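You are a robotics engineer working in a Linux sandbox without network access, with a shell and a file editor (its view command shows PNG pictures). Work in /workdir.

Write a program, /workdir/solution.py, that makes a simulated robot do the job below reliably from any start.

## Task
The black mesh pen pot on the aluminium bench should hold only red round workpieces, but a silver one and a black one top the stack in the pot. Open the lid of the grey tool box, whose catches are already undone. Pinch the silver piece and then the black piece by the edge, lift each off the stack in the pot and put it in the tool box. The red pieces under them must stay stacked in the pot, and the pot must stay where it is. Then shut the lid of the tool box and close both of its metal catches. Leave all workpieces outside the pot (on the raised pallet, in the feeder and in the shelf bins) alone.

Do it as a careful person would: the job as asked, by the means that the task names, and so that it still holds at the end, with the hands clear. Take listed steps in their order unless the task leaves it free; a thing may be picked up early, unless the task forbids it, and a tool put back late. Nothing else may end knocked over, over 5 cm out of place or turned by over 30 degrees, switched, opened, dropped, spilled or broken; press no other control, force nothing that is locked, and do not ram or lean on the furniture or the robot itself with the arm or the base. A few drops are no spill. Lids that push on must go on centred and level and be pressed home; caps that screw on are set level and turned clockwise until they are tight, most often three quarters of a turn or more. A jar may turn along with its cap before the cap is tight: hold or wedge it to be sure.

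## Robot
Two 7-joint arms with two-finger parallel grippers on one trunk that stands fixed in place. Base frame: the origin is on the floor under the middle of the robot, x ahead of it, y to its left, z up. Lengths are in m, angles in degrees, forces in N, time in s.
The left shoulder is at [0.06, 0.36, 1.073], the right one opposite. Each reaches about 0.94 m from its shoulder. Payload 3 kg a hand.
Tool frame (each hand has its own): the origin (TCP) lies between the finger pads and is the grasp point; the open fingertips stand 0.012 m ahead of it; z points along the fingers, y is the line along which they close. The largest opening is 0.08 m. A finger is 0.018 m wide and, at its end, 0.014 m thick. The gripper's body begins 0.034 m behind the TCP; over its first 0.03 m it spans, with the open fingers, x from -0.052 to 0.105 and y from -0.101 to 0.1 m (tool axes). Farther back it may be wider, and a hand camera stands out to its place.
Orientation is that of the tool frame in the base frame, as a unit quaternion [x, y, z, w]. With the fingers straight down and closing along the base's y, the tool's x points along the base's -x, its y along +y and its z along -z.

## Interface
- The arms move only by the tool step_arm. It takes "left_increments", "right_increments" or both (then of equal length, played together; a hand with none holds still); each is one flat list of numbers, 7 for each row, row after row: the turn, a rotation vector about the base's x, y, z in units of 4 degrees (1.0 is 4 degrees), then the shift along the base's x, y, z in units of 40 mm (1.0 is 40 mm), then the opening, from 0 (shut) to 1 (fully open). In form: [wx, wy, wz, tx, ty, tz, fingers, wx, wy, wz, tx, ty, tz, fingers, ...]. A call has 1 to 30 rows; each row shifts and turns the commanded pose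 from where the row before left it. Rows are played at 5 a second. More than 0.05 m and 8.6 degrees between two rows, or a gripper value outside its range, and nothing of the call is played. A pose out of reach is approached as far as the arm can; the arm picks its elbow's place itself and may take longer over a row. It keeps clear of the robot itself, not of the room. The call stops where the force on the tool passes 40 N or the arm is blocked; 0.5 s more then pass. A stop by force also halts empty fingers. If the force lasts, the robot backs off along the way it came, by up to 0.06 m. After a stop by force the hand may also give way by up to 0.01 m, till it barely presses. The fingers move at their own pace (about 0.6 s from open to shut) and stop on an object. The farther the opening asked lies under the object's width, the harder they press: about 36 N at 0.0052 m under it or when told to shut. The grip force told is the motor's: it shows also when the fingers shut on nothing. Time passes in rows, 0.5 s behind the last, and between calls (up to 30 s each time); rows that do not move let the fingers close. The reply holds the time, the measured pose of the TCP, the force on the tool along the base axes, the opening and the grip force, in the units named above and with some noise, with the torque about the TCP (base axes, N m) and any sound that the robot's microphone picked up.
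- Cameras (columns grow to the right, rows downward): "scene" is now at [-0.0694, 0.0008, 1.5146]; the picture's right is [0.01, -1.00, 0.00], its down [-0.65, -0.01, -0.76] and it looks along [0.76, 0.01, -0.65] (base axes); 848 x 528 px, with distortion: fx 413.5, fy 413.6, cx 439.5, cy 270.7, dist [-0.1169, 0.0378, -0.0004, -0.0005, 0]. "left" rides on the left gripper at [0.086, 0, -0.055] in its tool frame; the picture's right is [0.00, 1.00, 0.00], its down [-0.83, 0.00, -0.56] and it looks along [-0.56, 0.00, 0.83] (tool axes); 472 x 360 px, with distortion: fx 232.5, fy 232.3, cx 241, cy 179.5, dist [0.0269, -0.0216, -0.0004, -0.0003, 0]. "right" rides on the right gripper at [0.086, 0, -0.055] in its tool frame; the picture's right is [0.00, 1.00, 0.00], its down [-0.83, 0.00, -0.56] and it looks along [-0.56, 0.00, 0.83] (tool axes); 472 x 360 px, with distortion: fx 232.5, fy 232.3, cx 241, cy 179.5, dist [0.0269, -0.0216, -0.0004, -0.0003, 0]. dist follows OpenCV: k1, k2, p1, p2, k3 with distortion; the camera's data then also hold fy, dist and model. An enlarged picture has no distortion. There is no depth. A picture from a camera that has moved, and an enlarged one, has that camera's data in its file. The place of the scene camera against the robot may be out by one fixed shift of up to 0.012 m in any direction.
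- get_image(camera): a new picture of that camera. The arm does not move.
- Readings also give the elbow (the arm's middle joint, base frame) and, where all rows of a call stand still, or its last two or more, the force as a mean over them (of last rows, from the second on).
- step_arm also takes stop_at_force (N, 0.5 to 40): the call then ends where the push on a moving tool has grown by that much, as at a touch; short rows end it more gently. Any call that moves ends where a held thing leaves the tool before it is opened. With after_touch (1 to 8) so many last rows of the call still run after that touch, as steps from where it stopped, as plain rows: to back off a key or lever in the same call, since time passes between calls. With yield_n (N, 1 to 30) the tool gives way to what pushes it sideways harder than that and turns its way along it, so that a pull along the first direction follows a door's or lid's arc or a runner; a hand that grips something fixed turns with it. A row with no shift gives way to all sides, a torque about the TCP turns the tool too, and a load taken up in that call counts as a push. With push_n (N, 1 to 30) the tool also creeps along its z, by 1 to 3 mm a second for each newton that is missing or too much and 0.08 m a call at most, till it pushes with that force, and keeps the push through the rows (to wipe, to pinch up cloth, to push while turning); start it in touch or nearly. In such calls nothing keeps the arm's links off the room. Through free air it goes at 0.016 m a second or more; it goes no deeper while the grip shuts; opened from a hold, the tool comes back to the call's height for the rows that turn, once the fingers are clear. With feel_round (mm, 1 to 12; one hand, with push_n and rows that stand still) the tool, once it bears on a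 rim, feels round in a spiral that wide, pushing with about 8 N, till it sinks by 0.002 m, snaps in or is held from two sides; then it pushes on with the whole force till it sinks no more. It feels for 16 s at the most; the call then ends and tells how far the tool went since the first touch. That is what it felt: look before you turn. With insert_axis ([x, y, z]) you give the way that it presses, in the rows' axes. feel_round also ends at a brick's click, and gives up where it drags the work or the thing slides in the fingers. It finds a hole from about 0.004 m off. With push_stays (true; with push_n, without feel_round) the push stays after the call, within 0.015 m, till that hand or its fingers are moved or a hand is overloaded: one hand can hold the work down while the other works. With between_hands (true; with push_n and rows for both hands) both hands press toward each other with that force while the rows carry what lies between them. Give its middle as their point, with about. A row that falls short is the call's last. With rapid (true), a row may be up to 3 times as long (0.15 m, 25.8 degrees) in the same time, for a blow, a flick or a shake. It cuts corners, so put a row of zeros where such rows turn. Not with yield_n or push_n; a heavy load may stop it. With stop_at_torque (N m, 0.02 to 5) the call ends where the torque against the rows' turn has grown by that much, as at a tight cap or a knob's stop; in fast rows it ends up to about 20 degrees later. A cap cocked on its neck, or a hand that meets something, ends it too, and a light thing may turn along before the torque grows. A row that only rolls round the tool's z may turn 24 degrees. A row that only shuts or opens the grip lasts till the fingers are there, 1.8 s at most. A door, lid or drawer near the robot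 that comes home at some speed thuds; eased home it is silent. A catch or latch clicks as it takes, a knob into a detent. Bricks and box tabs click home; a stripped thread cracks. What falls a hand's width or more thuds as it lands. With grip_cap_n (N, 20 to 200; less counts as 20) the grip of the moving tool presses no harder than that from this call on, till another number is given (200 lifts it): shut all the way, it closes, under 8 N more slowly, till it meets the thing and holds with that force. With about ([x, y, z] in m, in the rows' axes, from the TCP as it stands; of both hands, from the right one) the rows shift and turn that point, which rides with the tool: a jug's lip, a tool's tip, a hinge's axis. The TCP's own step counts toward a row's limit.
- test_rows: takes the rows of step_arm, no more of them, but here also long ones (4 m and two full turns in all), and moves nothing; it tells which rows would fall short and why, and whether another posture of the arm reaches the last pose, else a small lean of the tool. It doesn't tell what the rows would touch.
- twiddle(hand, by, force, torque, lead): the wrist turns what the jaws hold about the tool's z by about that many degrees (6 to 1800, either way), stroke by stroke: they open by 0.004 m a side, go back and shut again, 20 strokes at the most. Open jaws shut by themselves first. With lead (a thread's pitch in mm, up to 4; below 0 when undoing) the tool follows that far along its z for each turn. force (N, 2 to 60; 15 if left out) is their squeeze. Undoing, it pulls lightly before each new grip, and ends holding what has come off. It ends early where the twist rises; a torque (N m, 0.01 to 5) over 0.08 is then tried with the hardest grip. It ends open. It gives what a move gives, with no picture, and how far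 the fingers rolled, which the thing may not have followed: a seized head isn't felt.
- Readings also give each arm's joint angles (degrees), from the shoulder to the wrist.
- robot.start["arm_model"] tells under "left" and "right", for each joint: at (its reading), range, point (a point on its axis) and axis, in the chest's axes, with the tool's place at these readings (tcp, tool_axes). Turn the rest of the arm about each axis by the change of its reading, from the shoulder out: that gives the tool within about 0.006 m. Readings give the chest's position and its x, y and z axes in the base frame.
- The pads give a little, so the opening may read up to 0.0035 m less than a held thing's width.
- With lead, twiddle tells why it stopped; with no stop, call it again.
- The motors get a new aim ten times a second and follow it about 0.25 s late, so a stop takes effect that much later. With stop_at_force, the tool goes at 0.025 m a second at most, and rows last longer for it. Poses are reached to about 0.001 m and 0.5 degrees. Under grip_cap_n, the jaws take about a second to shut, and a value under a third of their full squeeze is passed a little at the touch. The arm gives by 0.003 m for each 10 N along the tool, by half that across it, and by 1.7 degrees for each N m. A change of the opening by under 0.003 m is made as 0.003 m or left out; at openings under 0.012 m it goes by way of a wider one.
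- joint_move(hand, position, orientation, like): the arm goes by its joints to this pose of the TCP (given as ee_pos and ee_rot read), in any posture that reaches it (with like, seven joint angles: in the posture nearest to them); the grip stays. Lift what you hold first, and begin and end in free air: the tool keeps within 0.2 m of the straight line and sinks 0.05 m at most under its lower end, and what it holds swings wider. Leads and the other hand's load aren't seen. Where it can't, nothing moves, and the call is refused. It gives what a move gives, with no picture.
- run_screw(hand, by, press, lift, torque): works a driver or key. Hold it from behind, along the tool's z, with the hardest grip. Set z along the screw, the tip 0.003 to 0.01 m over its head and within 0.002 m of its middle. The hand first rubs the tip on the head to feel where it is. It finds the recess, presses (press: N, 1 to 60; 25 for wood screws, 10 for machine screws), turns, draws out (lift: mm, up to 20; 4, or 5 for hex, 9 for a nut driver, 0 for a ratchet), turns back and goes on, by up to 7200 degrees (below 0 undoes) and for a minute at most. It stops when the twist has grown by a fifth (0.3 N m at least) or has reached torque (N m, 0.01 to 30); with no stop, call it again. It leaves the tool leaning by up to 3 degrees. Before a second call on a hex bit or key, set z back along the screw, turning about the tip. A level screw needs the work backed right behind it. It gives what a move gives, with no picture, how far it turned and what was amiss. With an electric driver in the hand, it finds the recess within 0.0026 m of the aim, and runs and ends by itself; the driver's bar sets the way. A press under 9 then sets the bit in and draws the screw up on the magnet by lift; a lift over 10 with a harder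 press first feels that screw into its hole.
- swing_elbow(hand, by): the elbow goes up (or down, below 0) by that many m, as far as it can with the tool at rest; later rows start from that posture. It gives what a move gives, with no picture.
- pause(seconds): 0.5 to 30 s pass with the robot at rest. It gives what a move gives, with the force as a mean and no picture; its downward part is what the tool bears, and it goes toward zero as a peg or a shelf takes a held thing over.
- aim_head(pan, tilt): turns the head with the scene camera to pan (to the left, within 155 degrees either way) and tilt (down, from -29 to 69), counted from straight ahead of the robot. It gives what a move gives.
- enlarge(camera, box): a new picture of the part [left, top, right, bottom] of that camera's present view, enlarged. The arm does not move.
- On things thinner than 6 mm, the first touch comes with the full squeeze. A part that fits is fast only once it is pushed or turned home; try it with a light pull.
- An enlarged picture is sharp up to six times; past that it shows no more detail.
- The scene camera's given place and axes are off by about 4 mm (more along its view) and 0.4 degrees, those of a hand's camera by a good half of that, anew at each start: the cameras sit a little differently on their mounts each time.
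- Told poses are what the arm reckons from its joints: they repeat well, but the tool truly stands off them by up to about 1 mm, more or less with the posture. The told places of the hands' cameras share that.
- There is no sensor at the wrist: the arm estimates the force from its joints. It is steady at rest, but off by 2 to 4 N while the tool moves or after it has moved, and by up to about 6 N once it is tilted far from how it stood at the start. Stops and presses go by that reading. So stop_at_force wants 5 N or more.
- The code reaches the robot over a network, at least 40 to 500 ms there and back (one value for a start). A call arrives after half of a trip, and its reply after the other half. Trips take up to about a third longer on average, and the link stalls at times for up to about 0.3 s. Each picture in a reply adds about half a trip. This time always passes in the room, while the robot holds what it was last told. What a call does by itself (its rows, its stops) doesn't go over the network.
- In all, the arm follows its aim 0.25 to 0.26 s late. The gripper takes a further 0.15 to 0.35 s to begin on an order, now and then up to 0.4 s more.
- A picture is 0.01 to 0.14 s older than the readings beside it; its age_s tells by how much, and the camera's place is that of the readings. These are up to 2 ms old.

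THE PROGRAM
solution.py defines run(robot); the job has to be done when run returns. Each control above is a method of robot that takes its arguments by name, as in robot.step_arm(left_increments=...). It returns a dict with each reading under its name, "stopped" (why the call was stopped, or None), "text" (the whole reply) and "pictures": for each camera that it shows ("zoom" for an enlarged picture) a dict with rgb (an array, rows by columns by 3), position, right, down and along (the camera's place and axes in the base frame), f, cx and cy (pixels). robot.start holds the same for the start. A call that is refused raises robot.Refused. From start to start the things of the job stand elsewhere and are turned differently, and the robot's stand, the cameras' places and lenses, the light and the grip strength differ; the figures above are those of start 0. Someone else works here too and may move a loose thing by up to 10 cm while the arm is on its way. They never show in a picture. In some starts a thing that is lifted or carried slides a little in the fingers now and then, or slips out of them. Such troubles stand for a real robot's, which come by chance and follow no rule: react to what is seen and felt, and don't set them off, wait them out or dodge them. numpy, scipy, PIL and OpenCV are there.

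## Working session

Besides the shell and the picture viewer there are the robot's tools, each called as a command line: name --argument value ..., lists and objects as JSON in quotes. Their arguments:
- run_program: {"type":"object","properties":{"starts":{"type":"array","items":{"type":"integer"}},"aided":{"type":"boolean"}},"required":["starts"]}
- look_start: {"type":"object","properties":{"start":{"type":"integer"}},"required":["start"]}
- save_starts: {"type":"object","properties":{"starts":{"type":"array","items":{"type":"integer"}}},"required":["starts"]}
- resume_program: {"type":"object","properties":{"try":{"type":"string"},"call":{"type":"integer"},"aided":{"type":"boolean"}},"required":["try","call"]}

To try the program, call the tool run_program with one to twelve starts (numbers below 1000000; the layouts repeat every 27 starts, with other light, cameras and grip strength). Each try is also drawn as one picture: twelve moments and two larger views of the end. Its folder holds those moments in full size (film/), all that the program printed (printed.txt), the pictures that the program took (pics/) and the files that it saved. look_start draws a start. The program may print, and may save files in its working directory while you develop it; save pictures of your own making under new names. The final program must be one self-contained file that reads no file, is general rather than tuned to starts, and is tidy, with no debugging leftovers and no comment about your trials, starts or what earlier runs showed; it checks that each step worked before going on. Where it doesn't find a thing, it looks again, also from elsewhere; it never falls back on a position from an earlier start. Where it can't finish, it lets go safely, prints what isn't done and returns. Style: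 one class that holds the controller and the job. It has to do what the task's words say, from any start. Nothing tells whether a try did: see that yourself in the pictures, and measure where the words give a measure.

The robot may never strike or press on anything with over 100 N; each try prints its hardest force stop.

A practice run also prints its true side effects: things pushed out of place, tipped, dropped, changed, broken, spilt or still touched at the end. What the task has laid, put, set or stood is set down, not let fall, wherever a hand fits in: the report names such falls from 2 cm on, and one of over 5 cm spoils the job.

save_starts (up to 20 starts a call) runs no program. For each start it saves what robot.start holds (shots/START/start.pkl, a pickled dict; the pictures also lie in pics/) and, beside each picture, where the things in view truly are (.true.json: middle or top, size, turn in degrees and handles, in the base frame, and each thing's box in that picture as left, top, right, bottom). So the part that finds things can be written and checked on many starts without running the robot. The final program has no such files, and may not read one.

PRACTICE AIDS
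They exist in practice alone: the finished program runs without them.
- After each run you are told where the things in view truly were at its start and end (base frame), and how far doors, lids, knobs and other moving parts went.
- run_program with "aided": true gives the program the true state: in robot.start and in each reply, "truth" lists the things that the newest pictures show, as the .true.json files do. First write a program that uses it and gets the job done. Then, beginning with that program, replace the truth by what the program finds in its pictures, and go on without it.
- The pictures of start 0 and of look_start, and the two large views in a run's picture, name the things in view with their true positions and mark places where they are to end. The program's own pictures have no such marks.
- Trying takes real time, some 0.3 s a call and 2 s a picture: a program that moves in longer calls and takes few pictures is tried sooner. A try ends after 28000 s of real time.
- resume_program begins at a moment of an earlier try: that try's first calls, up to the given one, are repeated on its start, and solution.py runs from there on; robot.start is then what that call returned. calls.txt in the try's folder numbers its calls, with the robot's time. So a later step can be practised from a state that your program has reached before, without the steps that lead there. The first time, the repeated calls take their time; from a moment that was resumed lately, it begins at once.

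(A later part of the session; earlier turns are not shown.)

```bash
cd /workdir; cat src/30_see* src/70_look*
```

```text
    # ------------------------------------------------------------------ pictures

    def read_picture(self, camera, picture):
        rgb = picture['rgb'].astype(np.float32)
        shade = np.log(cv2.GaussianBlur(rgb.mean(2), (0, 0), 0.8) + 25)
        slopes = [cv2.Sobel(cv2.GaussianBlur(shade, (0, 0), 1.0), -1, *order, scale=0.25) for order in ((1, 0), (0, 1))]
        return Record(camera=camera, eye=np.array(picture['position']), rgb=cv2.GaussianBlur(rgb, (0, 0), 1.0),
                      axes=np.array([picture[key] for key in ('right', 'down', 'along')]),
                      focal=np.array([picture['f'], picture.get('fy', picture['f'])]),
                      centre=np.array([picture['cx'], picture['cy']]), dist=picture.get('dist', np.zeros(5)),
                      shade=shade, slopes=np.dstack(slopes),
                      robot=np.concatenate([self.own_balls(hand, camera) for hand in HANDS]),
                      tool=self.pose(camera) if camera in HANDS else None, width=self.reading.get(camera + '_width'))

    def project(self, shot, points, state=None):
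        """Pixels of points in the base frame, and whether they lie in the picture."""
        state = self.state if state is None else state
        error = state[CAMERA[shot.camera]] + state[VIEW]
        local = (points - shot.eye) @ shot.axes.T - error[:3]
        local = local - np.cross(np.radians(error[3:]), local)
        x, y = np.moveaxis(np.clip(local[..., :2] / np.maximum(local[..., 2:], 0.01), -1.6, 1.6), -1, 0)
        k1, k2, p1, p2, k3 = shot.dist
        r2 = x * x + y * y
        scale = 1 + r2 * (k1 + r2 * (k2 + r2 * k3))
        pixels = np.stack([x * scale + 2 * p1 * x * y + p2 * (r2 + 2 * x * x),
                           y * scale + 2 * p2 * x * y + p1 * (r2 + 2 * y * y)], -1) * shot.focal + shot.centre
        inside = ((pixels > 3) & (pixels < np.array(shot.shade.shape[::-1]) - 4)).all(-1)
        return pixels, inside & (local[..., 2] > 0.02) & (r2 < 2.4)

    @staticmethod
    def sample(image, pixels):
        pixels = np.asarray(pixels, np.float32)
        values = cv2.remap(image, pixels.reshape(len(pixels), -1, 2), None, cv2.INTER_LINEAR,
                           borderMode=cv2.BORDER_REPLICATE)
        return values.reshape(pixels.shape[:-1] + image.shape[2:])

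    def tint(self, shot, points, channels):
        """How far some colour channels outweigh the others at points (rows, columns, 3)."""
        pixels, inside = self.project(shot, points)
        rgb = self.sample(shot.rgb, pixels)
        excess = rgb[..., channels].min(-1) - np.delete(rgb, channels, -1).max(-1)
        return inside * np.maximum(excess, 0) / (rgb.sum(-1) + 30)

    def unhidden(self, shot, points, by_pieces=True):
        """Which points are hidden neither by the robot nor by the box or the pieces."""
        rays = unit(shot.eye - points)
        reach = length(shot.eye - points)[:, None]
        starts = points + 0.003 * rays
        balls = np.vstack([shot.robot, self.piece_balls()]) if by_pieces else shot.robot
        offsets = balls[None, :, :3] - starts[:, None]
        depth = np.clip((offsets * rays[:, None]).sum(-1), 0, reach)
        clear = (length(offsets - depth[..., None] * rays[:, None]) > balls[:, 3]).all(1)
        for part, blocks in self.solids().items() if self.box_found else ():
            axes, origin = self.frame(part)
            hits = (np.array(blocks) - ((starts - origin) @ axes)[:, None, None]) / (rays @ axes + 1e-9)[:, None, None]
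            enter, leave = hits.min(2).max(-1), hits.max(2).min(-1)
            clear &= ~((leave > np.maximum(enter, 0)) & (enter < reach)).any(1)
        return clear

    def mark_points(self, shot, marks, state=None):
        """Points, edge directions and bright sides of marks, in the base frame."""
        frames = {part: shot.tool[::-1] if part == 'tool' else self.frame(part, state)
                  for part in {mark.part for mark in marks}}
        return (np.vstack([m.points @ frames[m.part][0].T + frames[m.part][1] for m in marks]),
                np.vstack([m.along @ frames[m.part][0].T for m in marks]),
                np.vstack([m.bright @ frames[m.part][0].T for m in marks]))

    def edge_profiles(self, shot, marks, reach):
        """Edge strength across each visible mark, `reach` pixels to either side."""
        points, along, bright = self.mark_points(shot, marks)
        pixels, seen = self.project(shot, points)
        if marks[0].part != 'tool':
            seen &= self.unhidden(shot, points, marks[0].part != 'piece')
        index = np.flatnonzero(seen)
        if not len(index):
            return None
        tangent = unit(self.project(shot, points + 0.001 * along)[0] - pixels)[index]
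        normal = tangent @ [[0, 1], [-1, 0]]
        side = np.sign(((self.project(shot, points + 0.001 * bright)[0] - pixels)[index] * normal).sum(-1))[:, None]
        steps = np.arange(-np.ceil(reach) - 1, np.ceil(reach) + 1.1, 0.5)
        strip = (pixels[index, None, None] + steps[:, None, None] * normal[:, None, None]
                 + np.arange(-2, 3)[:, None] * tangent[:, None, None])
        profile = self.sample(shot.shade, strip).mean(-1)
        slope = profile[:, 4:] - profile[:, :-4]
        return Record(index=index, pixels=pixels[index], normal=normal, steps=steps[2:-2],
                      strength=np.where(side == 0, np.abs(slope), np.maximum(side * slope, 0)),
                      scale=shot.focal[0] / length(points[index] - shot.eye))

    def find_edges(self, shot, marks, reach):
        """For each visible mark, the offset (pixels) and the contrast of the edge that suits it best."""
        edges = self.edge_profiles(shot, marks, reach)
        if edges is None:
            return None
        before, here, after = edges.strength[:, :-2], edges.strength[:, 1:-1], edges.strength[:, 2:]
        peaks = np.where((here > before) & (here >= after), here, 0)
        best = np.argmax(np.sqrt(peaks) * np.exp(-(edges.steps[1:-1] / reach) ** 2), axis=1)
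        pick = np.arange(len(best)), best
        bend = np.minimum(before[pick] - 2 * here[pick] + after[pick], -1e-6)
        edges.offset = edges.steps[1:-1][best] + np.clip(0.25 * (before[pick] - after[pick]) / bend, -0.25, 0.25)
        edges.contrast = np.clip((peaks[pick] - 0.015) / 0.04, 0, 1)
        return edges

    def agreement(self, shots, outline):
        """How many marks of `outline(shot)` have an edge in their place, and how many are visible."""
        matched = total = 0.0
        for shot in shots:
            edges = self.find_edges(shot, outline(shot), 4)
            if edges is not None:
                matched += (edges.contrast * np.exp(-(edges.offset / (1.2 + 0.001 * edges.scale)) ** 2)).sum()
                total += len(edges.index)
        return matched, total

    def loosen(self, places, spread):
        """Forget what is known of some entries of the estimate, beyond the given spread."""
        self.spread[places, :] = 0
        self.spread[:, places] = 0
        self.spread[places, places] = np.square(spread)

    def refine(self, shot, marks, slack=0.006):
        """Update the estimate from one picture (a robust, iterated Kalman step on the edges)."""
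        self.state[VIEW] = 0
        self.loosen(VIEW, [1e-6] * 6 if marks[0].part == 'tool' else [0.0004] * 3 + [0.06] * 3)
        prior, prior_weight = self.state.copy(), np.linalg.inv(self.spread)
        others = [i for name in CAMERA if name != shot.camera for i in CAMERA[name]]
        free = [i for i in range(len(prior)) if i not in others]
        scale = shot.focal[0] / length(self.mark_points(shot, marks)[0] - shot.eye).min()
        weight = prior_weight
        for reach in np.geomspace(np.clip(slack * scale, 3, 25), 2.5, 6):
            edges = self.find_edges(shot, marks, reach)
            if edges is None:
                break
            slopes = np.zeros((len(edges.index), len(prior)))
            for i in free:
                nudged = self.state + 1e-4 * np.eye(len(prior))[i]
                pixels = self.project(shot, self.mark_points(shot, marks, nudged)[0][edges.index], nudged)[0]
                slopes[:, i] = ((pixels - edges.pixels) * edges.normal).sum(-1) / 1e-4
            noise = 1.0 + (0.0002 if marks[0].part == 'tool' else 0.0015) * edges.scale
            step = np.zeros(len(prior))
            for tolerance in np.array([1.0, 0.5, 0.3, 0.3]) * reach:
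                trust = edges.contrast / (1 + ((edges.offset - slopes @ step) / tolerance) ** 2) ** 2 / noise ** 2
                weight = prior_weight + slopes.T @ (trust[:, None] * slopes)
                step = np.linalg.solve(weight, slopes.T @ (trust * edges.offset) + prior_weight @ (prior - self.state))
            self.state += step
        self.spread = np.linalg.inv(weight)
        self.state[VIEW] = 0

    def slopes_at(self, shot, marks, shifts):
        """The picture's slope across and along marks when they are moved by each of the shifts."""
        points, along, bright = self.mark_points(shot, marks)
        points = points + shifts[:, None]
        pixels, inside = self.project(shot, points)
        tangent = unit(self.project(shot, points + 0.001 * along)[0] - pixels)
        normal = tangent @ [[0, 1], [-1, 0]]
        side = np.sign(((self.project(shot, points + 0.001 * bright)[0] - pixels) * normal).sum(-1))
        slopes = self.sample(shot.slopes, pixels) * inside[..., None]
        across = (slopes * normal).sum(-1)
        return np.where(side == 0, np.abs(across), side * across), (slopes * tangent).sum(-1)

    def scan(self, shot, marks, shifts):
        """How well shifted marks meet strong edges."""
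        return np.tanh(4 * self.slopes_at(shot, marks, shifts)[0]).mean(1)

    def likeness(self, shot, marks, shifts):
        """How well shifted marks run the same way as the edges under them, however faint these are."""
        across, along = np.square(self.slopes_at(shot, marks, shifts))
        return ((across - along) / (across + along + 0.02 ** 2)).mean(1)

    def top_view(self, shot, image, grid, height):
        """A picture drawn onto a level plane, and where the camera sees that plane."""
        points = np.dstack([grid, np.full(grid.shape[:2], self.state[BENCH] + height)])
        pixels, inside = self.project(shot, points)
        return self.sample(image, pixels), inside

    def search_box(self, shots, centre, reach, yaws):
        """Likely poses of the box, from the votes of its level edges over a grid of places."""
        cell, border = 0.005, 66
        count = int(reach / cell)
        ticks = np.arange(-count - border, count + border + 1) * cell
        grid = np.dstack(np.meshgrid(centre[0] + ticks, centre[1] + ticks))
        places = grid[border:-border, border:-border]

        def gather(image, points):
            cells = np.rint(points[:, :2] / cell).astype(int) + border
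            return sum(image[j:j + 2 * count + 1, i:i + 2 * count + 1] for i, j in cells)

        level = self.state.copy()
        level[BOX], level[BENCH] = 0, 0
        shut = self.state[LID] < 2
        marks = self.shell_marks()
        if shut:
            bar = np.array([(0.007, -0.07, HANDLE_TOP - 0.006), (0.007, 0.07, HANDLE_TOP - 0.006)])
            marks += [self.line('lid', *bar * [side, 1, 1], side * EX, spacing=0.006) for side in (-1, 1)]
        marks = [self.mark_points(None, [mark], level) for mark in marks]
        marks = [mark for mark in marks if abs(mark[1][0, 2]) < 0.05]
        plain_height = LID_TOP if shut else RIM
        plain = np.array([(u, v, 0) for u in (-0.075, -0.05, 0.05, 0.075) for v in np.linspace(-0.17, 0.17, 9)])
        votes = np.zeros((len(yaws),) + places.shape[:2], np.float32)
        for shot in shots:
            slopes = {}
            for height in {round(points[0, 2], 3) for points, _, _ in marks} | {plain_height}:
                view, inside = self.top_view(shot, shot.shade, grid, height)
                slopes[height] = [cv2.Sobel(view, -1, *order, scale=0.25) * inside for order in ((1, 0), (0, 1))]
            rough = cv2.blur(np.minimum(np.hypot(*slopes[plain_height]) / np.float32(0.1), 1), (3, 3))
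            for vote, axes in zip(votes, turn(EZ, yaws)):
                vote -= (2.0 if shut else 0.5) * gather(rough, plain @ axes.T)
                for points, along, bright in marks:
                    tangent, normal = np.float32(axes @ along[0]), np.float32(axes @ np.cross(along[0], EZ))
                    slope_x, slope_y = slopes[round(points[0, 2], 3)]
                    across = normal[0] * slope_x + normal[1] * slope_y
                    side = float(np.sign((axes @ bright[0]) @ normal - bright[0, 2]))
                    edge = side * across / 2 if side else np.abs(across)
                    edge = np.clip(10 * (edge - np.abs(tangent[0] * slope_x + tangent[1] * slope_y)), 0, 1)
                    total = gather(cv2.dilate(edge, np.ones((3, 3))), points[::2] @ axes.T)
                    if bright[0, 2]:
                        total *= (shot.eye[:2] - places - (axes @ points[0])[:2]) @ normal[:2] > 0
                    vote += total
        poses = []
        for _ in range(3):
            k, j, i = np.unravel_index(np.argmax(votes), votes.shape)
            poses.append(np.append(places[j, i], yaws[k]))
            votes[np.abs((yaws - yaws[k] + 90) % 180 - 90) < 10, max(j - 5, 0):j + 6, max(i - 5, 0):i + 6] = -1e9
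        return poses

    # ------------------------------------------------------------------ finding things

    def look(self, *cameras):
        return [self.read_picture(name, self.robot.get_image(camera=name)['pictures'][name]) for name in cameras]

    def calibrate(self, shot):
        """Find how a hand's camera sits on its mount, from the fingers in its picture."""
        marks = self.finger_marks(shot)
        shifts = np.array(list(itertools.product(np.linspace(-0.006, 0.006, 13), repeat=3))) * [1, 1, 1.3]
        self.state[CAMERA[shot.camera][:3]] = -shifts[np.argmax(self.scan(shot, marks, shifts @ shot.axes))]
        self.refine(shot, marks, 0.001)

    def fit(self, shots, outline, slack):
        """Fit an outline to pictures; give the share of its marks that then agree with them."""
        for shot in shots:
            self.refine(shot, outline(shot), slack)
        matched, total = self.agreement(shots, outline)
        return matched / (total + 10)

    def best_guess(self, places, guesses, spread, judge, needed):
        """Keep the guess at some entries of the estimate that `judge()` rates best, if it is good enough."""
        before = self.state, self.spread
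        results = [(needed, *before)]
        for guess in guesses:
            self.state, self.spread = before[0].copy(), before[1].copy()
            self.state[places] = guess
            self.loosen(places, spread)
            results.append((judge(), self.state, self.spread))
        rating, self.state, self.spread = max(results, key=lambda result: result[0])
        return rating > needed

    def find_box(self, shots, lids):
        """Find the box with its lid at one of some angles; once it is known, round its last place."""
        def judge():
            share = self.fit(shots, self.box_marks, 0.01)
            matched, total = self.agreement(shots, self.front_marks)
            return share + 0.2 * (matched - 0.55 * total) / (total + 30)

        known, last, last_lid, guesses = self.box_found, self.state[BOX], self.state[LID], []
        for lid in lids:
            self.state[LID] = lid
            if known:
                pose = self.search_box(shots[:1], last[:2], 0.13, last[2] + np.arange(-24, 25, 3.0))[0]
                poses = [last, pose] if (np.abs(pose - last) > [0.012, 0.012, 4]).any() else [last]
            else:
                poses = self.search_box(shots[:1], WORK_MIDDLE, WORK_REACH, np.arange(0, 180, 3.0))
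                poses += [pose + [0, 0, 180] for pose in poses]
            guesses += [(*pose, lid) for pose in poses]
        self.state[LID], self.box_found = last_lid, True
        spread = [0.006, 0.006, 1.5, 1e-4] if known else [0.02, 0.02, 4, 1e-4]
        found = self.best_guess(BOX + [LID], guesses, spread, judge, 0.5 if known else 0.6)
        self.box_found = known or found
        return found

    def bench_grid(self, reach, cell):
        xs, ys = np.add.outer(WORK_MIDDLE, np.arange(-reach, reach, cell))
        return np.stack(np.broadcast_arrays(xs[:, None], ys, self.state[BENCH]), -1)

    def find_pot(self, shots):
        """Find the pot where it last was, or else round a column of red pieces."""
        def judge():
            return self.fit(shots, self.pot_marks, 0.007)

        known, last = self.pot_found, self.state[POT]
        grid, guesses = self.bench_grid(WORK_REACH, 0.003), [last] if known else []
        for shot in shots:
            surface = grid + PIECE_RADIUS * unit((shot.eye - grid) * [1, 1, 0])
            places = grid[np.min([self.tint(shot, surface + z * EZ, [0]) for z in (0.04, 0.055, 0.075)], axis=0) > 0.12]
            if len(places):
                self.state[POT] = np.median(places[:, :2], axis=0)
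                scores = self.scan(shot, self.pot_marks(shot), places - self.frame('pot')[1])
                guesses.append(places[np.argmax(scores), :2])
        self.state[POT], self.pot_found = last, True
        found = self.best_guess(POT, guesses, 0.006, judge, 0.45 if known else 0.5)
        self.pot_found = known or found
        return found

    def find_panel(self, shots):
        """Search the bench for the control box's row of a green key, a blue key and a yellow collar."""
        grid, yaws, best = self.bench_grid(WORK_REACH + 0.2, 0.003), np.arange(0, 360, 2.0), 0.08
        collar = STOP_COLLAR + 0.019 * apply(turn(EZ, np.arange(0, 360, 45)), EX)
        for shot in shots:
            green = self.tint(shot, grid + GREEN_KEY, [1])
            places = grid[green > 0.04][:, None]
            if not len(places):
                continue
            blue = self.tint(shot, places + turn(EZ, yaws) @ BLUE_KEY, [2])
            yellow = np.mean([self.tint(shot, places + turn(EZ, yaws) @ point, [0, 1]) for point in collar], axis=0)
            scores = np.cbrt(green[green > 0.04][:, None] * blue * yellow)
            place, yaw = np.unravel_index(np.argmax(scores), scores.shape)
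            if scores[place, yaw] > best:
                best, self.state[PANEL], self.panel_found = scores[place, yaw], (*places[place, 0, :2], yaws[yaw]), True
        return self.panel_found

    def room_for_piece(self, middles):
        """Whether a piece could be at each of some places, for all that is known to stand there."""
        beside_pot = length(middles[:, :2] - self.state[POT]) > POT_RADIUS + 0.008
        balls = np.c_[middles, np.full(len(middles), 0.005)][:, None]
        return (self.gap(balls, ignore=('pot',)) > 0) & (beside_pot | (middles[:, 2] > self.state[BENCH] + 0.06))

    def piece_colours(self, shot, middles):
        """How red and how light pieces are at some places, by the parts of them that face a camera."""
        sight = unit(shot.eye - middles[0])
        spokes = apply(turn(sight, np.arange(0, 360, 15)), unit(np.cross(sight, shot.axes[0])))
        points = middles[:, None] + np.vstack([radius * spokes for radius in (0.004, 0.008, 0.012)])
        levels = self.sample(shot.rgb, self.project(shot, points)[0]).mean(-1)
        return np.median(self.tint(shot, points, [0]), axis=1), np.percentile(levels, 75, axis=1)

    def spot_piece(self, shots, guesses, reach, needed=0.33, least_level=0):
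        """Find a piece that is not red within reach (sideways) of some guesses at its middle and axis."""
        def likeness(shifts):
            return np.mean([self.likeness(shot, self.piece_marks(shot), shifts) for shot in shots], axis=0)

        def flaws(shifts):
            slanted = 0.01 < abs(unit(self.state[PIECE[3:]])[2]) < 0.99
            rough = np.mean([self.scan(shot, self.plain_marks(shot), shifts) for shot in shots], axis=0)
            middles = self.state[PIECE[:3]] + shifts
            red, level = self.piece_colours(shots[0], middles)
            ruled_out = (red > RED_TINT) | (level < least_level) | ~self.room_for_piece(middles)
            return 0.6 * rough + 0.05 * slanted + ruled_out

        def judge():
            return (self.fit(shots, self.piece_marks, 0.004) + likeness(in_place)[0]) / 2 - flaws(in_place)[0]

        before, in_place, results = self.state[PIECE], np.zeros((1, 3)), []
        pixel = length(shots[0].eye - guesses[0][:3]) / shots[0].focal[0]
        ticks = np.linspace(-reach, reach, 2 * int(reach / max(2.5 * pixel, 0.002)) + 1)
        shifts = np.array(list(itertools.product(ticks, ticks, [0])))
        for guess in guesses:
            self.state[PIECE] = guess
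            scores = likeness(shifts)
            best = np.argsort(-scores)[:len(scores) // 10 + 1]
            scores = scores[best] - flaws(shifts[best])
            results.append((scores.max(), guess + np.append(shifts[best[np.argmax(scores)]], [0, 0, 0])))
        self.state[PIECE] = before
        guesses = [guess for _, guess in sorted(results, key=lambda result: -result[0])[:10]]
        return self.best_guess(PIECE, guesses, [0.003, 0.003, 0.002] + [0.06] * 3, judge, needed)

    def stack_piece(self):
        """Middle and axis of the piece that tops the stack."""
        return np.append(self.locate('pot', (self.stack_top() - PIECE_HEIGHT / 2) * EZ), EZ)

    def resting_poses(self, place, levels, tilts=SLANTS):
        """Middles and axes of a piece that rests at a place, at some levels over the bench."""
        poses = []
        for level, tilt in itertools.product(levels, np.radians(tilts)):
            middle = self.state[BENCH] + level + PIECE_HEIGHT / 2 * np.cos(tilt) + PIECE_RADIUS * np.sin(tilt)
            yaws = np.linspace(0, np.pi if tilt > 1.5 else 2 * np.pi, 1 + int(12 * np.sin(tilt)), endpoint=False)
            poses += [(*place, middle, np.sin(tilt) * np.cos(yaw), np.sin(tilt) * np.sin(yaw), np.cos(tilt))
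                      for yaw in yaws]
        return np.array(poses)

    def in_view(self, shots, points):
        """Which points on the bench are seen in all of some pictures that were taken from one place."""
        seen = np.all([self.project(shot, points)[1] for shot in shots], axis=0)
        blockers = Record(eye=shots[0].eye, robot=np.vstack([shot.robot for shot in shots] + [self.pot_balls()]))
        for part in np.array_split(np.flatnonzero(seen), 10):
            seen[part] = self.unhidden(blockers, points[part])
        return seen

    def changes(self, shots):
        """Points over the bench, how much each differs from before a piece fell, and which of them are seen."""
        grid = self.bench_grid(WORK_REACH, 0.004)
        points = grid[::2, ::2].reshape(-1, 3) + 0.015 * EZ
        total = views = np.zeros(len(points))
        for pair in zip(shots, self.tidy_shots):
            now, before = (self.top_view(shot, shot.shade, grid[..., :2], 0.015)[0] for shot in pair)
            before += cv2.GaussianBlur(now - before, (0, 0), 10)
            around = np.ones((5, 5))
            change = np.maximum(np.maximum(now - cv2.dilate(before, around), cv2.erode(before, around) - now), 0)
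            weight = self.in_view(pair, points) * (2 if pair[0].camera == 'scene' else 1)
            total = total + weight * cv2.GaussianBlur(np.minimum(change, 0.25), (0, 0), 3)[::2, ::2].ravel()
            views = views + weight
        return points, total / (views + 1), (views > 0) & ~self.in_box(points)

    def inspect(self, shots, place, reach, levels, tilts=SLANTS, least_level=0):
        """Search a picture for a piece round a place, and make sure of it from another side."""
        guesses = self.resting_poses(place[:2], levels, tilts)
        if not (shots and self.spot_piece(shots, guesses, reach, least_level=least_level)):
            return False
        shots = self.look_at(self.state[PIECE[:3]], 0.2, shots[0].eye) + shots
        return self.spot_piece(shots, self.resting_poses(self.state[PIECE[:2]], levels), 0.02, 0.38, least_level)

    def find_piece(self, colour):
        """Look for a piece that has fallen: on the pot, where the bench has changed, and in hidden places."""
        top, levels = self.locate('pot', self.stack_top() * EZ), self.stack_top() + np.arange(-0.024, 0.017, 0.008)
        near_pot, least_level = length(self.fell_at[:2] - top[:2]) < 0.12, SILVER_LEVEL * (colour == 'silver')
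        if near_pot and self.inspect(self.look_at(top, 0.2), top, 0.035, levels, least_level=least_level):
            return True
        for hand in HANDS:
            self.park(hand)
        points, change, seen = self.changes(self.look('scene', *HANDS))
        chance = np.where(seen, 8 * change - 0.2, 0) - length(points[:, :2] - self.fell_at[:2])
        chance[seen & (change < 0.015) | ~self.room_for_piece(points)] = -np.inf
        for _ in range(10):
            best = np.argmax(chance)
            if chance[best] < -0.45:
                break
            reach, tilts = (0.035, SLANTS) if seen[best] else (0.08, (0, 90))
            shots = self.look_at(points[best], 0.16 + 1.5 * reach)
            if self.inspect(shots, points[best], reach, (0.002, 0.012), tilts):
                return True
            away = length(points - points[best])
            chance[(away < 0.035) | (away < reach) & (self.in_view(shots, points) if shots else True)] = -np.inf
        return False

    def look_at(self, target, distance, away_from=(0, 0, 0)):
        """Bring a free hand's camera over a point, well away from a place; give its picture, if an arm gets there."""
        for plan in self.view_plans(target, distance, np.array(away_from))[:1]:
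            self.plan = plan
            self.park(HANDS[plan.hand == 'left'])
            self.travel(plan.hand, plan.path[0])
            if self.opening[plan.hand] < FULL_WIDTH:
                self.grip(plan.hand, FULL_WIDTH)
            return self.look(plan.hand)
        return []

    def search(self, name, find, shots, last=None):
        """Run `find` on pictures, and on more of them from above till it succeeds."""
        places = [] if last is None else [last]
        places += [np.add(WORK_MIDDLE, (0, side)) for side in (0, 0.25, -0.25)]
        while not find(shots):
            if not places:
                raise self.Trouble(f'{name} was not found')
            shots = self.look_at(np.append(places.pop(0), self.state[BENCH]), 0.62) + shots[:2]

    def survey(self):
        """With both arms out of the way, find the box, the control box and the pot."""
        for hand in HANDS:
            self.park(hand)
        shots = self.look('scene', *HANDS)
        lids, last = ((0, LID_OPEN), self.state[BOX[:2]]) if self.box_found else ((0,), None)
        self.search('the tool box', lambda views: self.find_box(views, lids), shots, last)
        self.search('the pen pot', self.find_pot, shots, self.state[POT] if self.pot_found else None)
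        if not self.panel_found:
            self.find_panel(shots)
        return shots

    def watch_box(self, hand, lids=None):
        """Fit the box from close by; give the pictures."""
        shots = self.look('scene', hand)
        if not self.find_box(shots, lids or [self.state[LID]]):
            raise self.Trouble('the tool box is not as it was')
        return shots

    def watch_piece(self, hand, colour):
        """Fit the piece that is to be picked up from close by."""
        shots = self.look('scene', hand)
        if self.fell_at is None:
            if not self.find_pot(shots):
                raise self.Trouble('the pen pot is not as it was')
            self.state[PIECE] = self.stack_piece()
        if not self.spot_piece(shots[1:], [self.state[PIECE]], 0.02):
            self.stacked, self.fell_at = STACK.index(colour), self.state[PIECE[:3]]
            raise self.Trouble(f'the {colour} piece is not where it was expected')

    def watch_hold(self, hand, shot):
        """See how the piece sits in the fingers, as it may have slid."""
        hold, (point, axes) = self.held[hand], self.pose(hand)
        middle, axis = point + axes @ hold.middle, axes @ hold.axis
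        guesses = [np.append(middle - slid * EZ, axis) for slid in np.arange(0, 0.021, 0.002)]
        if self.spot_piece([shot], guesses, 0):
            hold.middle, hold.axis = (self.state[PIECE[:3]] - point) @ axes, unit(self.state[PIECE[3:]]) @ axes

    def looks_shut(self, catch, shots):
        """Whether pictures show a catch flat on the box's wall, and nothing where an open one stands out."""
        shares = []
        for angle in (0, CATCH_OPEN):
            self.state[catch] = angle
            matched, total = self.agreement(shots, lambda _: self.catch_marks(catch))
            shares.append(matched / (total + 10))
        return shares[0] > max(0.33, 1.7 * shares[1])
```

```bash
cd /workdir; cat src/80_job*; cat runs/030_start3057/printed.txt; ls runs/030_start3057 runs/030_start3057/pics; cat runs/030_start3057/calls.txt | cut -c1-150 | head -80
```

```text
    # ------------------------------------------------------------------ the job

    def approach(self, find_plans, route, watch):
        """Bring a hand to the start of the best route, and give the hand and the route as seen from there."""
        for _ in range(3):
            plans = find_plans()
            if not plans:
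                raise self.Trouble('no arm can do this here')
            self.plan, hand = plans[0], plans[0].hand
            self.park(HANDS[hand == 'left'])
            self.travel(hand, self.plan.path[0])
            watch(hand)
            way = route(*self.plan.choice)
            if length(way.points[0] - self.pose(hand)[0]) < 0.02:
                if not self.held[hand] and self.opening[hand] != way.opening:
                    self.grip(hand, way.opening, grip_cap_n=200)
                self.way_out[hand] = way.points[0], way.axes[0]
                return hand, way
        raise self.Trouble('things keep moving')

    def swing_lid(self, end):
        """Take the lid by its tab and lead it to one of its ends."""
        if round(self.state[LID]) == end:
            return
        hand, way = self.approach(lambda: self.lid_plans(min(end, LID_OPEN - 1)), self.lid_route, self.watch_box)
        self.move(hand, way.points[:1], way.axes[:1])
        self.move(hand, way.points[1:2], way.axes[1:2], stop_at_force=10)
        self.settle(hand, way.points[1], way.axes[1])
        if abs(self.grip(hand, 0, grip_cap_n=25) - TAB_WIDTH) > 0.005:
            raise self.Trouble('the fingers missed the tab of the lid')
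        if not self.follow(hand, way.points[2:-2], way.axes[2:-2], speed=0.08):
            reached = 1 + np.argmin(length(way.points[1:-1] - self.pose(hand)[0]))
            self.follow(hand, way.points[reached:0:-1], way.axes[reached:0:-1], speed=0.05)
            raise self.Trouble('the lid was blocked')
        self.way_out[hand] = way.points[-1], way.axes[-1]
        self.move(hand, way.points[-2:-1], way.axes[-2:-1], speed=0.005)
        self.grip(hand, FULL_WIDTH)
        self.move(hand, way.points[-1:], way.axes[-1:])
        self.state[LID], self.way_out[hand] = end, None
        self.watch_box(hand, (0, LID_OPEN))
        if round(self.state[LID]) != end:
            raise self.Trouble('the lid slipped from the fingers')

    def take_piece(self, colour):
        """Pinch the piece in question and lift it."""
        hand, way = self.approach(self.pick_plans, self.pick_route, lambda hand: self.watch_piece(hand, colour))
        self.move(hand, way.points[:2], way.axes[:2])
        self.watch_piece(hand, colour)
        way = self.pick_route(*self.plan.choice)
        self.move(hand, way.points[1:2], way.axes[1:2])
        self.touch_down(hand, way.points[2], way.axes[2], 0.002 * way.on_rim, way.early)
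        self.stacked = STACK.index(colour)
        if not EMPTY_WIDTH < self.grip(hand, 0, grip_cap_n=200) < way.hold.width + 0.006:
            self.grip(hand, way.opening)
            self.fell_at = self.state[PIECE[:3]]
            raise self.Trouble(f'the fingers missed the {colour} piece')
        self.held[hand], self.taken = way.hold, (self.plan.path[0], way.points[:3], way.axes[:3])
        self.move(hand, way.points[3:], way.axes[3:], speed=0.05)
        self.way_out[hand] = None
        self.watch_hold(hand, *self.look(hand))

    def touch_down(self, hand, point, axes, beyond, early):
        """Go to a point, or on down by `beyond` to a touch, which may come `early`, and ease off from that."""
        aim = point - beyond * EZ
        for _ in range(4):
            before = self.pose(hand)[0]
            arrived = self.follow(hand, [aim], [axes], speed=0.02, stop_at_force=6)
            here = self.pose(hand)[0]
            if arrived or length(here - point) < 0.004 or length(here - before) < 0.002:
                break
        if not arrived and length(here - point) > early:
            raise self.Trouble(f'the {hand} hand met something on its way down')
        if beyond or not arrived:
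            pressed = max(here[2] - aim[2], 0) if arrived else 0
            self.move(hand, [here + (pressed + 0.0005) * EZ], [axes])

    def set_down(self, hand, points, axes):
        """Lower a held piece through poses till it stands, let go of it and go back."""
        self.move(hand, points[:-1], axes[:-1], speed=0.06)
        self.touch_down(hand, points[-1], axes[-1], 0.004, PIECE_HEIGHT)
        hold, (point, tool) = self.held[hand], self.pose(hand)
        self.held[hand], self.fell_at = None, point + tool @ hold.middle
        self.grip(hand, max(hold.width, PIECE_HEIGHT) + FINGER_PLAY)
        self.move(hand, points[-2::-1], axes[-2::-1])
        self.way_out[hand] = None

    def stow_piece(self, colour, hand):
        """Set the piece in a hand down in the box."""
        def watch(_):
            self.watch_hold(hand, self.watch_box(hand)[1])

        _, way = self.approach(lambda: self.stow_plans(hand, self.held[hand]), self.stow_route, watch)
        self.set_down(hand, way.points, way.axes)
        if not self.spot_piece(self.look(hand), self.resting_poses(self.fell_at[:2], [WALL], (0, 90)), 0.025):
            raise self.Trouble('the piece is not seen where it was set down')
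        self.stowed[colour], self.fell_at = self.state[PIECE[:2]], None

    def move_piece(self, colour):
        """Bring a piece into the box, from the stack or from where it fell."""
        self.swing_lid(LID_OPEN)
        self.tidy_shots = self.tidy_shots or self.survey()
        if not any(self.held.values()):
            if self.fell_at is None:
                self.state[PIECE] = self.stack_piece()
            else:
                found = self.find_piece(colour)
                place = self.state[PIECE[:3]] if found else self.fell_at
                if self.in_box(place) and not (found and self.pick_plans()):
                    self.stowed[colour], self.fell_at = place[:2], None
                    return
                if not found:
                    raise self.Trouble(f'the {colour} piece was not found')
            self.take_piece(colour)
        self.stow_piece(colour, next(hand for hand in HANDS if self.held[hand]))

    def close_catch(self, catch):
        """Tip a catch up till it clicks."""
        self.swing_lid(0)
        if round(self.state[catch]) == 0:
            return
        hand, way = self.approach(lambda: self.catch_plans(catch), self.catch_route, self.watch_box)
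        self.move(hand, way.points[:2], way.axes[:2])
        self.move(hand, way.points[2:3], way.axes[2:3], stop_at_force=10)
        self.clicked = False
        self.follow(hand, way.points[3:-1], way.axes[3:-1], stop_at_force=12)
        self.state[catch] = 0 if self.clicked else CATCH_OPEN
        self.move(hand, way.points[-1:], way.axes[-1:])
        self.way_out[hand] = None
        if not (self.clicked or self.looks_shut(catch, self.watch_box(hand))):
            raise self.Trouble('the catch did not take')
        self.state[catch] = 0

    def attempt(self, name, step, *arguments):
        """Do a step, after a trouble anew from a fresh survey; tell whether it was done."""
        troubles = []
        while len(troubles) < MOST_TRIES and all(troubles.count(trouble) < MOST_REPEATS for trouble in troubles):
            try:
                if troubles:
                    self.back_off()
                    self.survey()
                step(*arguments)
                return True
            except self.Trouble as trouble:
                print(f'While trying to {name}: {trouble}.')
                troubles.append(str(trouble))
                self.failed_plans += [self.plan] if self.plan else []
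                self.plan = None
        return False

    def begin(self):
        for hand in HANDS:
            self.calibrate(*self.look(hand))
        self.command('aim_head', pan=0, tilt=48)
        self.survey()

    def withdraw(self):
        """Put a piece that is still held back where it was taken from, and bring the arms to rest."""
        self.back_off()
        for hand in HANDS:
            if self.held[hand]:
                posture, points, axes = self.taken
                self.travel(hand, posture)
                self.way_out[hand] = points[0], axes[0]
                self.set_down(hand, points, axes)
            self.park(hand)

    def work(self):
        steps = [('find the tool box and the pot', self.begin), ('open the lid', self.swing_lid, LID_OPEN),
                 *((f'put the {colour} piece in the box', self.move_piece, colour) for colour in TO_MOVE),
                 ('shut the lid', self.swing_lid, 0),
                 *((f'close the {side} catch', self.close_catch, catch) for side, catch in zip(HANDS, CATCHES))]
        while steps and self.attempt(*steps[0]):
            steps.pop(0)
        self.attempt('take the hands away', self.withdraw)
        print('Not done: ' + '; '.join(step[0] for step in steps) + '.' if steps else 'The job is done.')


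def run(robot):
    Job(robot).work()
While trying to open the lid: the fingers missed the tab of the lid.
While trying to open the lid: the fingers missed the tab of the lid.
While trying to open the lid: the fingers missed the tab of the lid.
While trying to open the lid: the fingers missed the tab of the lid.
Not done: open the lid; put the silver piece in the box; put the black piece in the box; shut the lid; close the left catch; close the right catch.
runs/030_start3057:
calls.txt
film
film.png
pics
printed.txt
solution.py

runs/030_start3057/pics:
000_left.json
000_left.png
000_right.json
000_right.png
000_scene.json
000_scene.png
001_left.json
001_left.png
002_right.json
002_right.png
009_scene.json
009_scene.png
010_left.json
010_left.png
011_right.json
011_right.png
015_scene.json
015_scene.png
016_right.json
016_right.png
025_scene.json
025_scene.png
026_left.json
026_left.png
027_right.json
027_right.png
031_scene.json
031_scene.png
032_right.json
032_right.png
043_scene.json
043_scene.png
044_left.json
044_left.png
045_right.json
045_right.png
052_scene.json
052_scene.png
053_right.json
053_right.png
068_scene.json
068_scene.png
069_left.json
069_left.png
070_right.json
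070_right.png
076_scene.json
076_scene.png
077_right.json
077_right.png
1 0.2 s get_image
2 0.6 s get_image
3 2.1 s aim_head
4 4.3 s joint_move
5 6.2 s joint_move
6 8.5 s joint_move
7 10.7 s joint_move
8 11.0 s get_image
9 11.3 s get_image
10 11.7 s get_image
11 18.5 s joint_move
12 20.2 s joint_move
13 20.4 s get_image
14 20.8 s get_image
15 22.2 s step_arm
16 25.7 s step_arm
17 29.9 s step_arm
18 31.8 s step_arm
19 33.6 s joint_move
20 35.3 s joint_move
21 35.5 s get_image
22 35.9 s get_image
23 36.2 s get_image
24 40.6 s joint_move
25 42.1 s joint_move
26 42.4 s get_image
27 42.7 s get_image
28 44.9 s step_arm
29 45.8 s step_arm
30 49.3 s step_arm
31 50.2 s step_arm
32 54.2 s step_arm
33 56.1 s step_arm
34 57.7 s joint_move
35 60.0 s joint_move
36 60.2 s get_image
37 60.6 s get_image
38 61.0 s get_image
39 66.7 s joint_move
40 68.5 s joint_move
41 70.2 s joint_move
42 72.0 s joint_move
43 72.2 s get_image
44 72.6 s get_image
45 74.7 s step_arm
46 75.6 s step_arm
47 79.2 s step_arm
48 80.1 s step_arm
49 81.0 s step_arm
50 84.9 s step_arm
51 86.9 s step_arm
52 88.8 s joint_move
53 90.6 s joint_move
54 92.3 s joint_move
55 94.1 s joint_move
56 94.3 s get_image
57 94.7 s get_image
58 95.0 s get_image
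59 99.8 s joint_move
60 101.5 s joint_move
61 103.3 s joint_move
62 105.1 s joint_move
63 105.3 s get_image
64 105.7 s get_image
65 107.9 s step_arm
66 108.9 s step_arm
67 112.4 s step_arm
68 113.3 s step_arm
69 117.4 s step_arm
70 119.3 s step_arm
71 121.3 s joint_move
72 123.0 s joint_move
73 124.8 s joint_move
74 126.6 s joint_move
```

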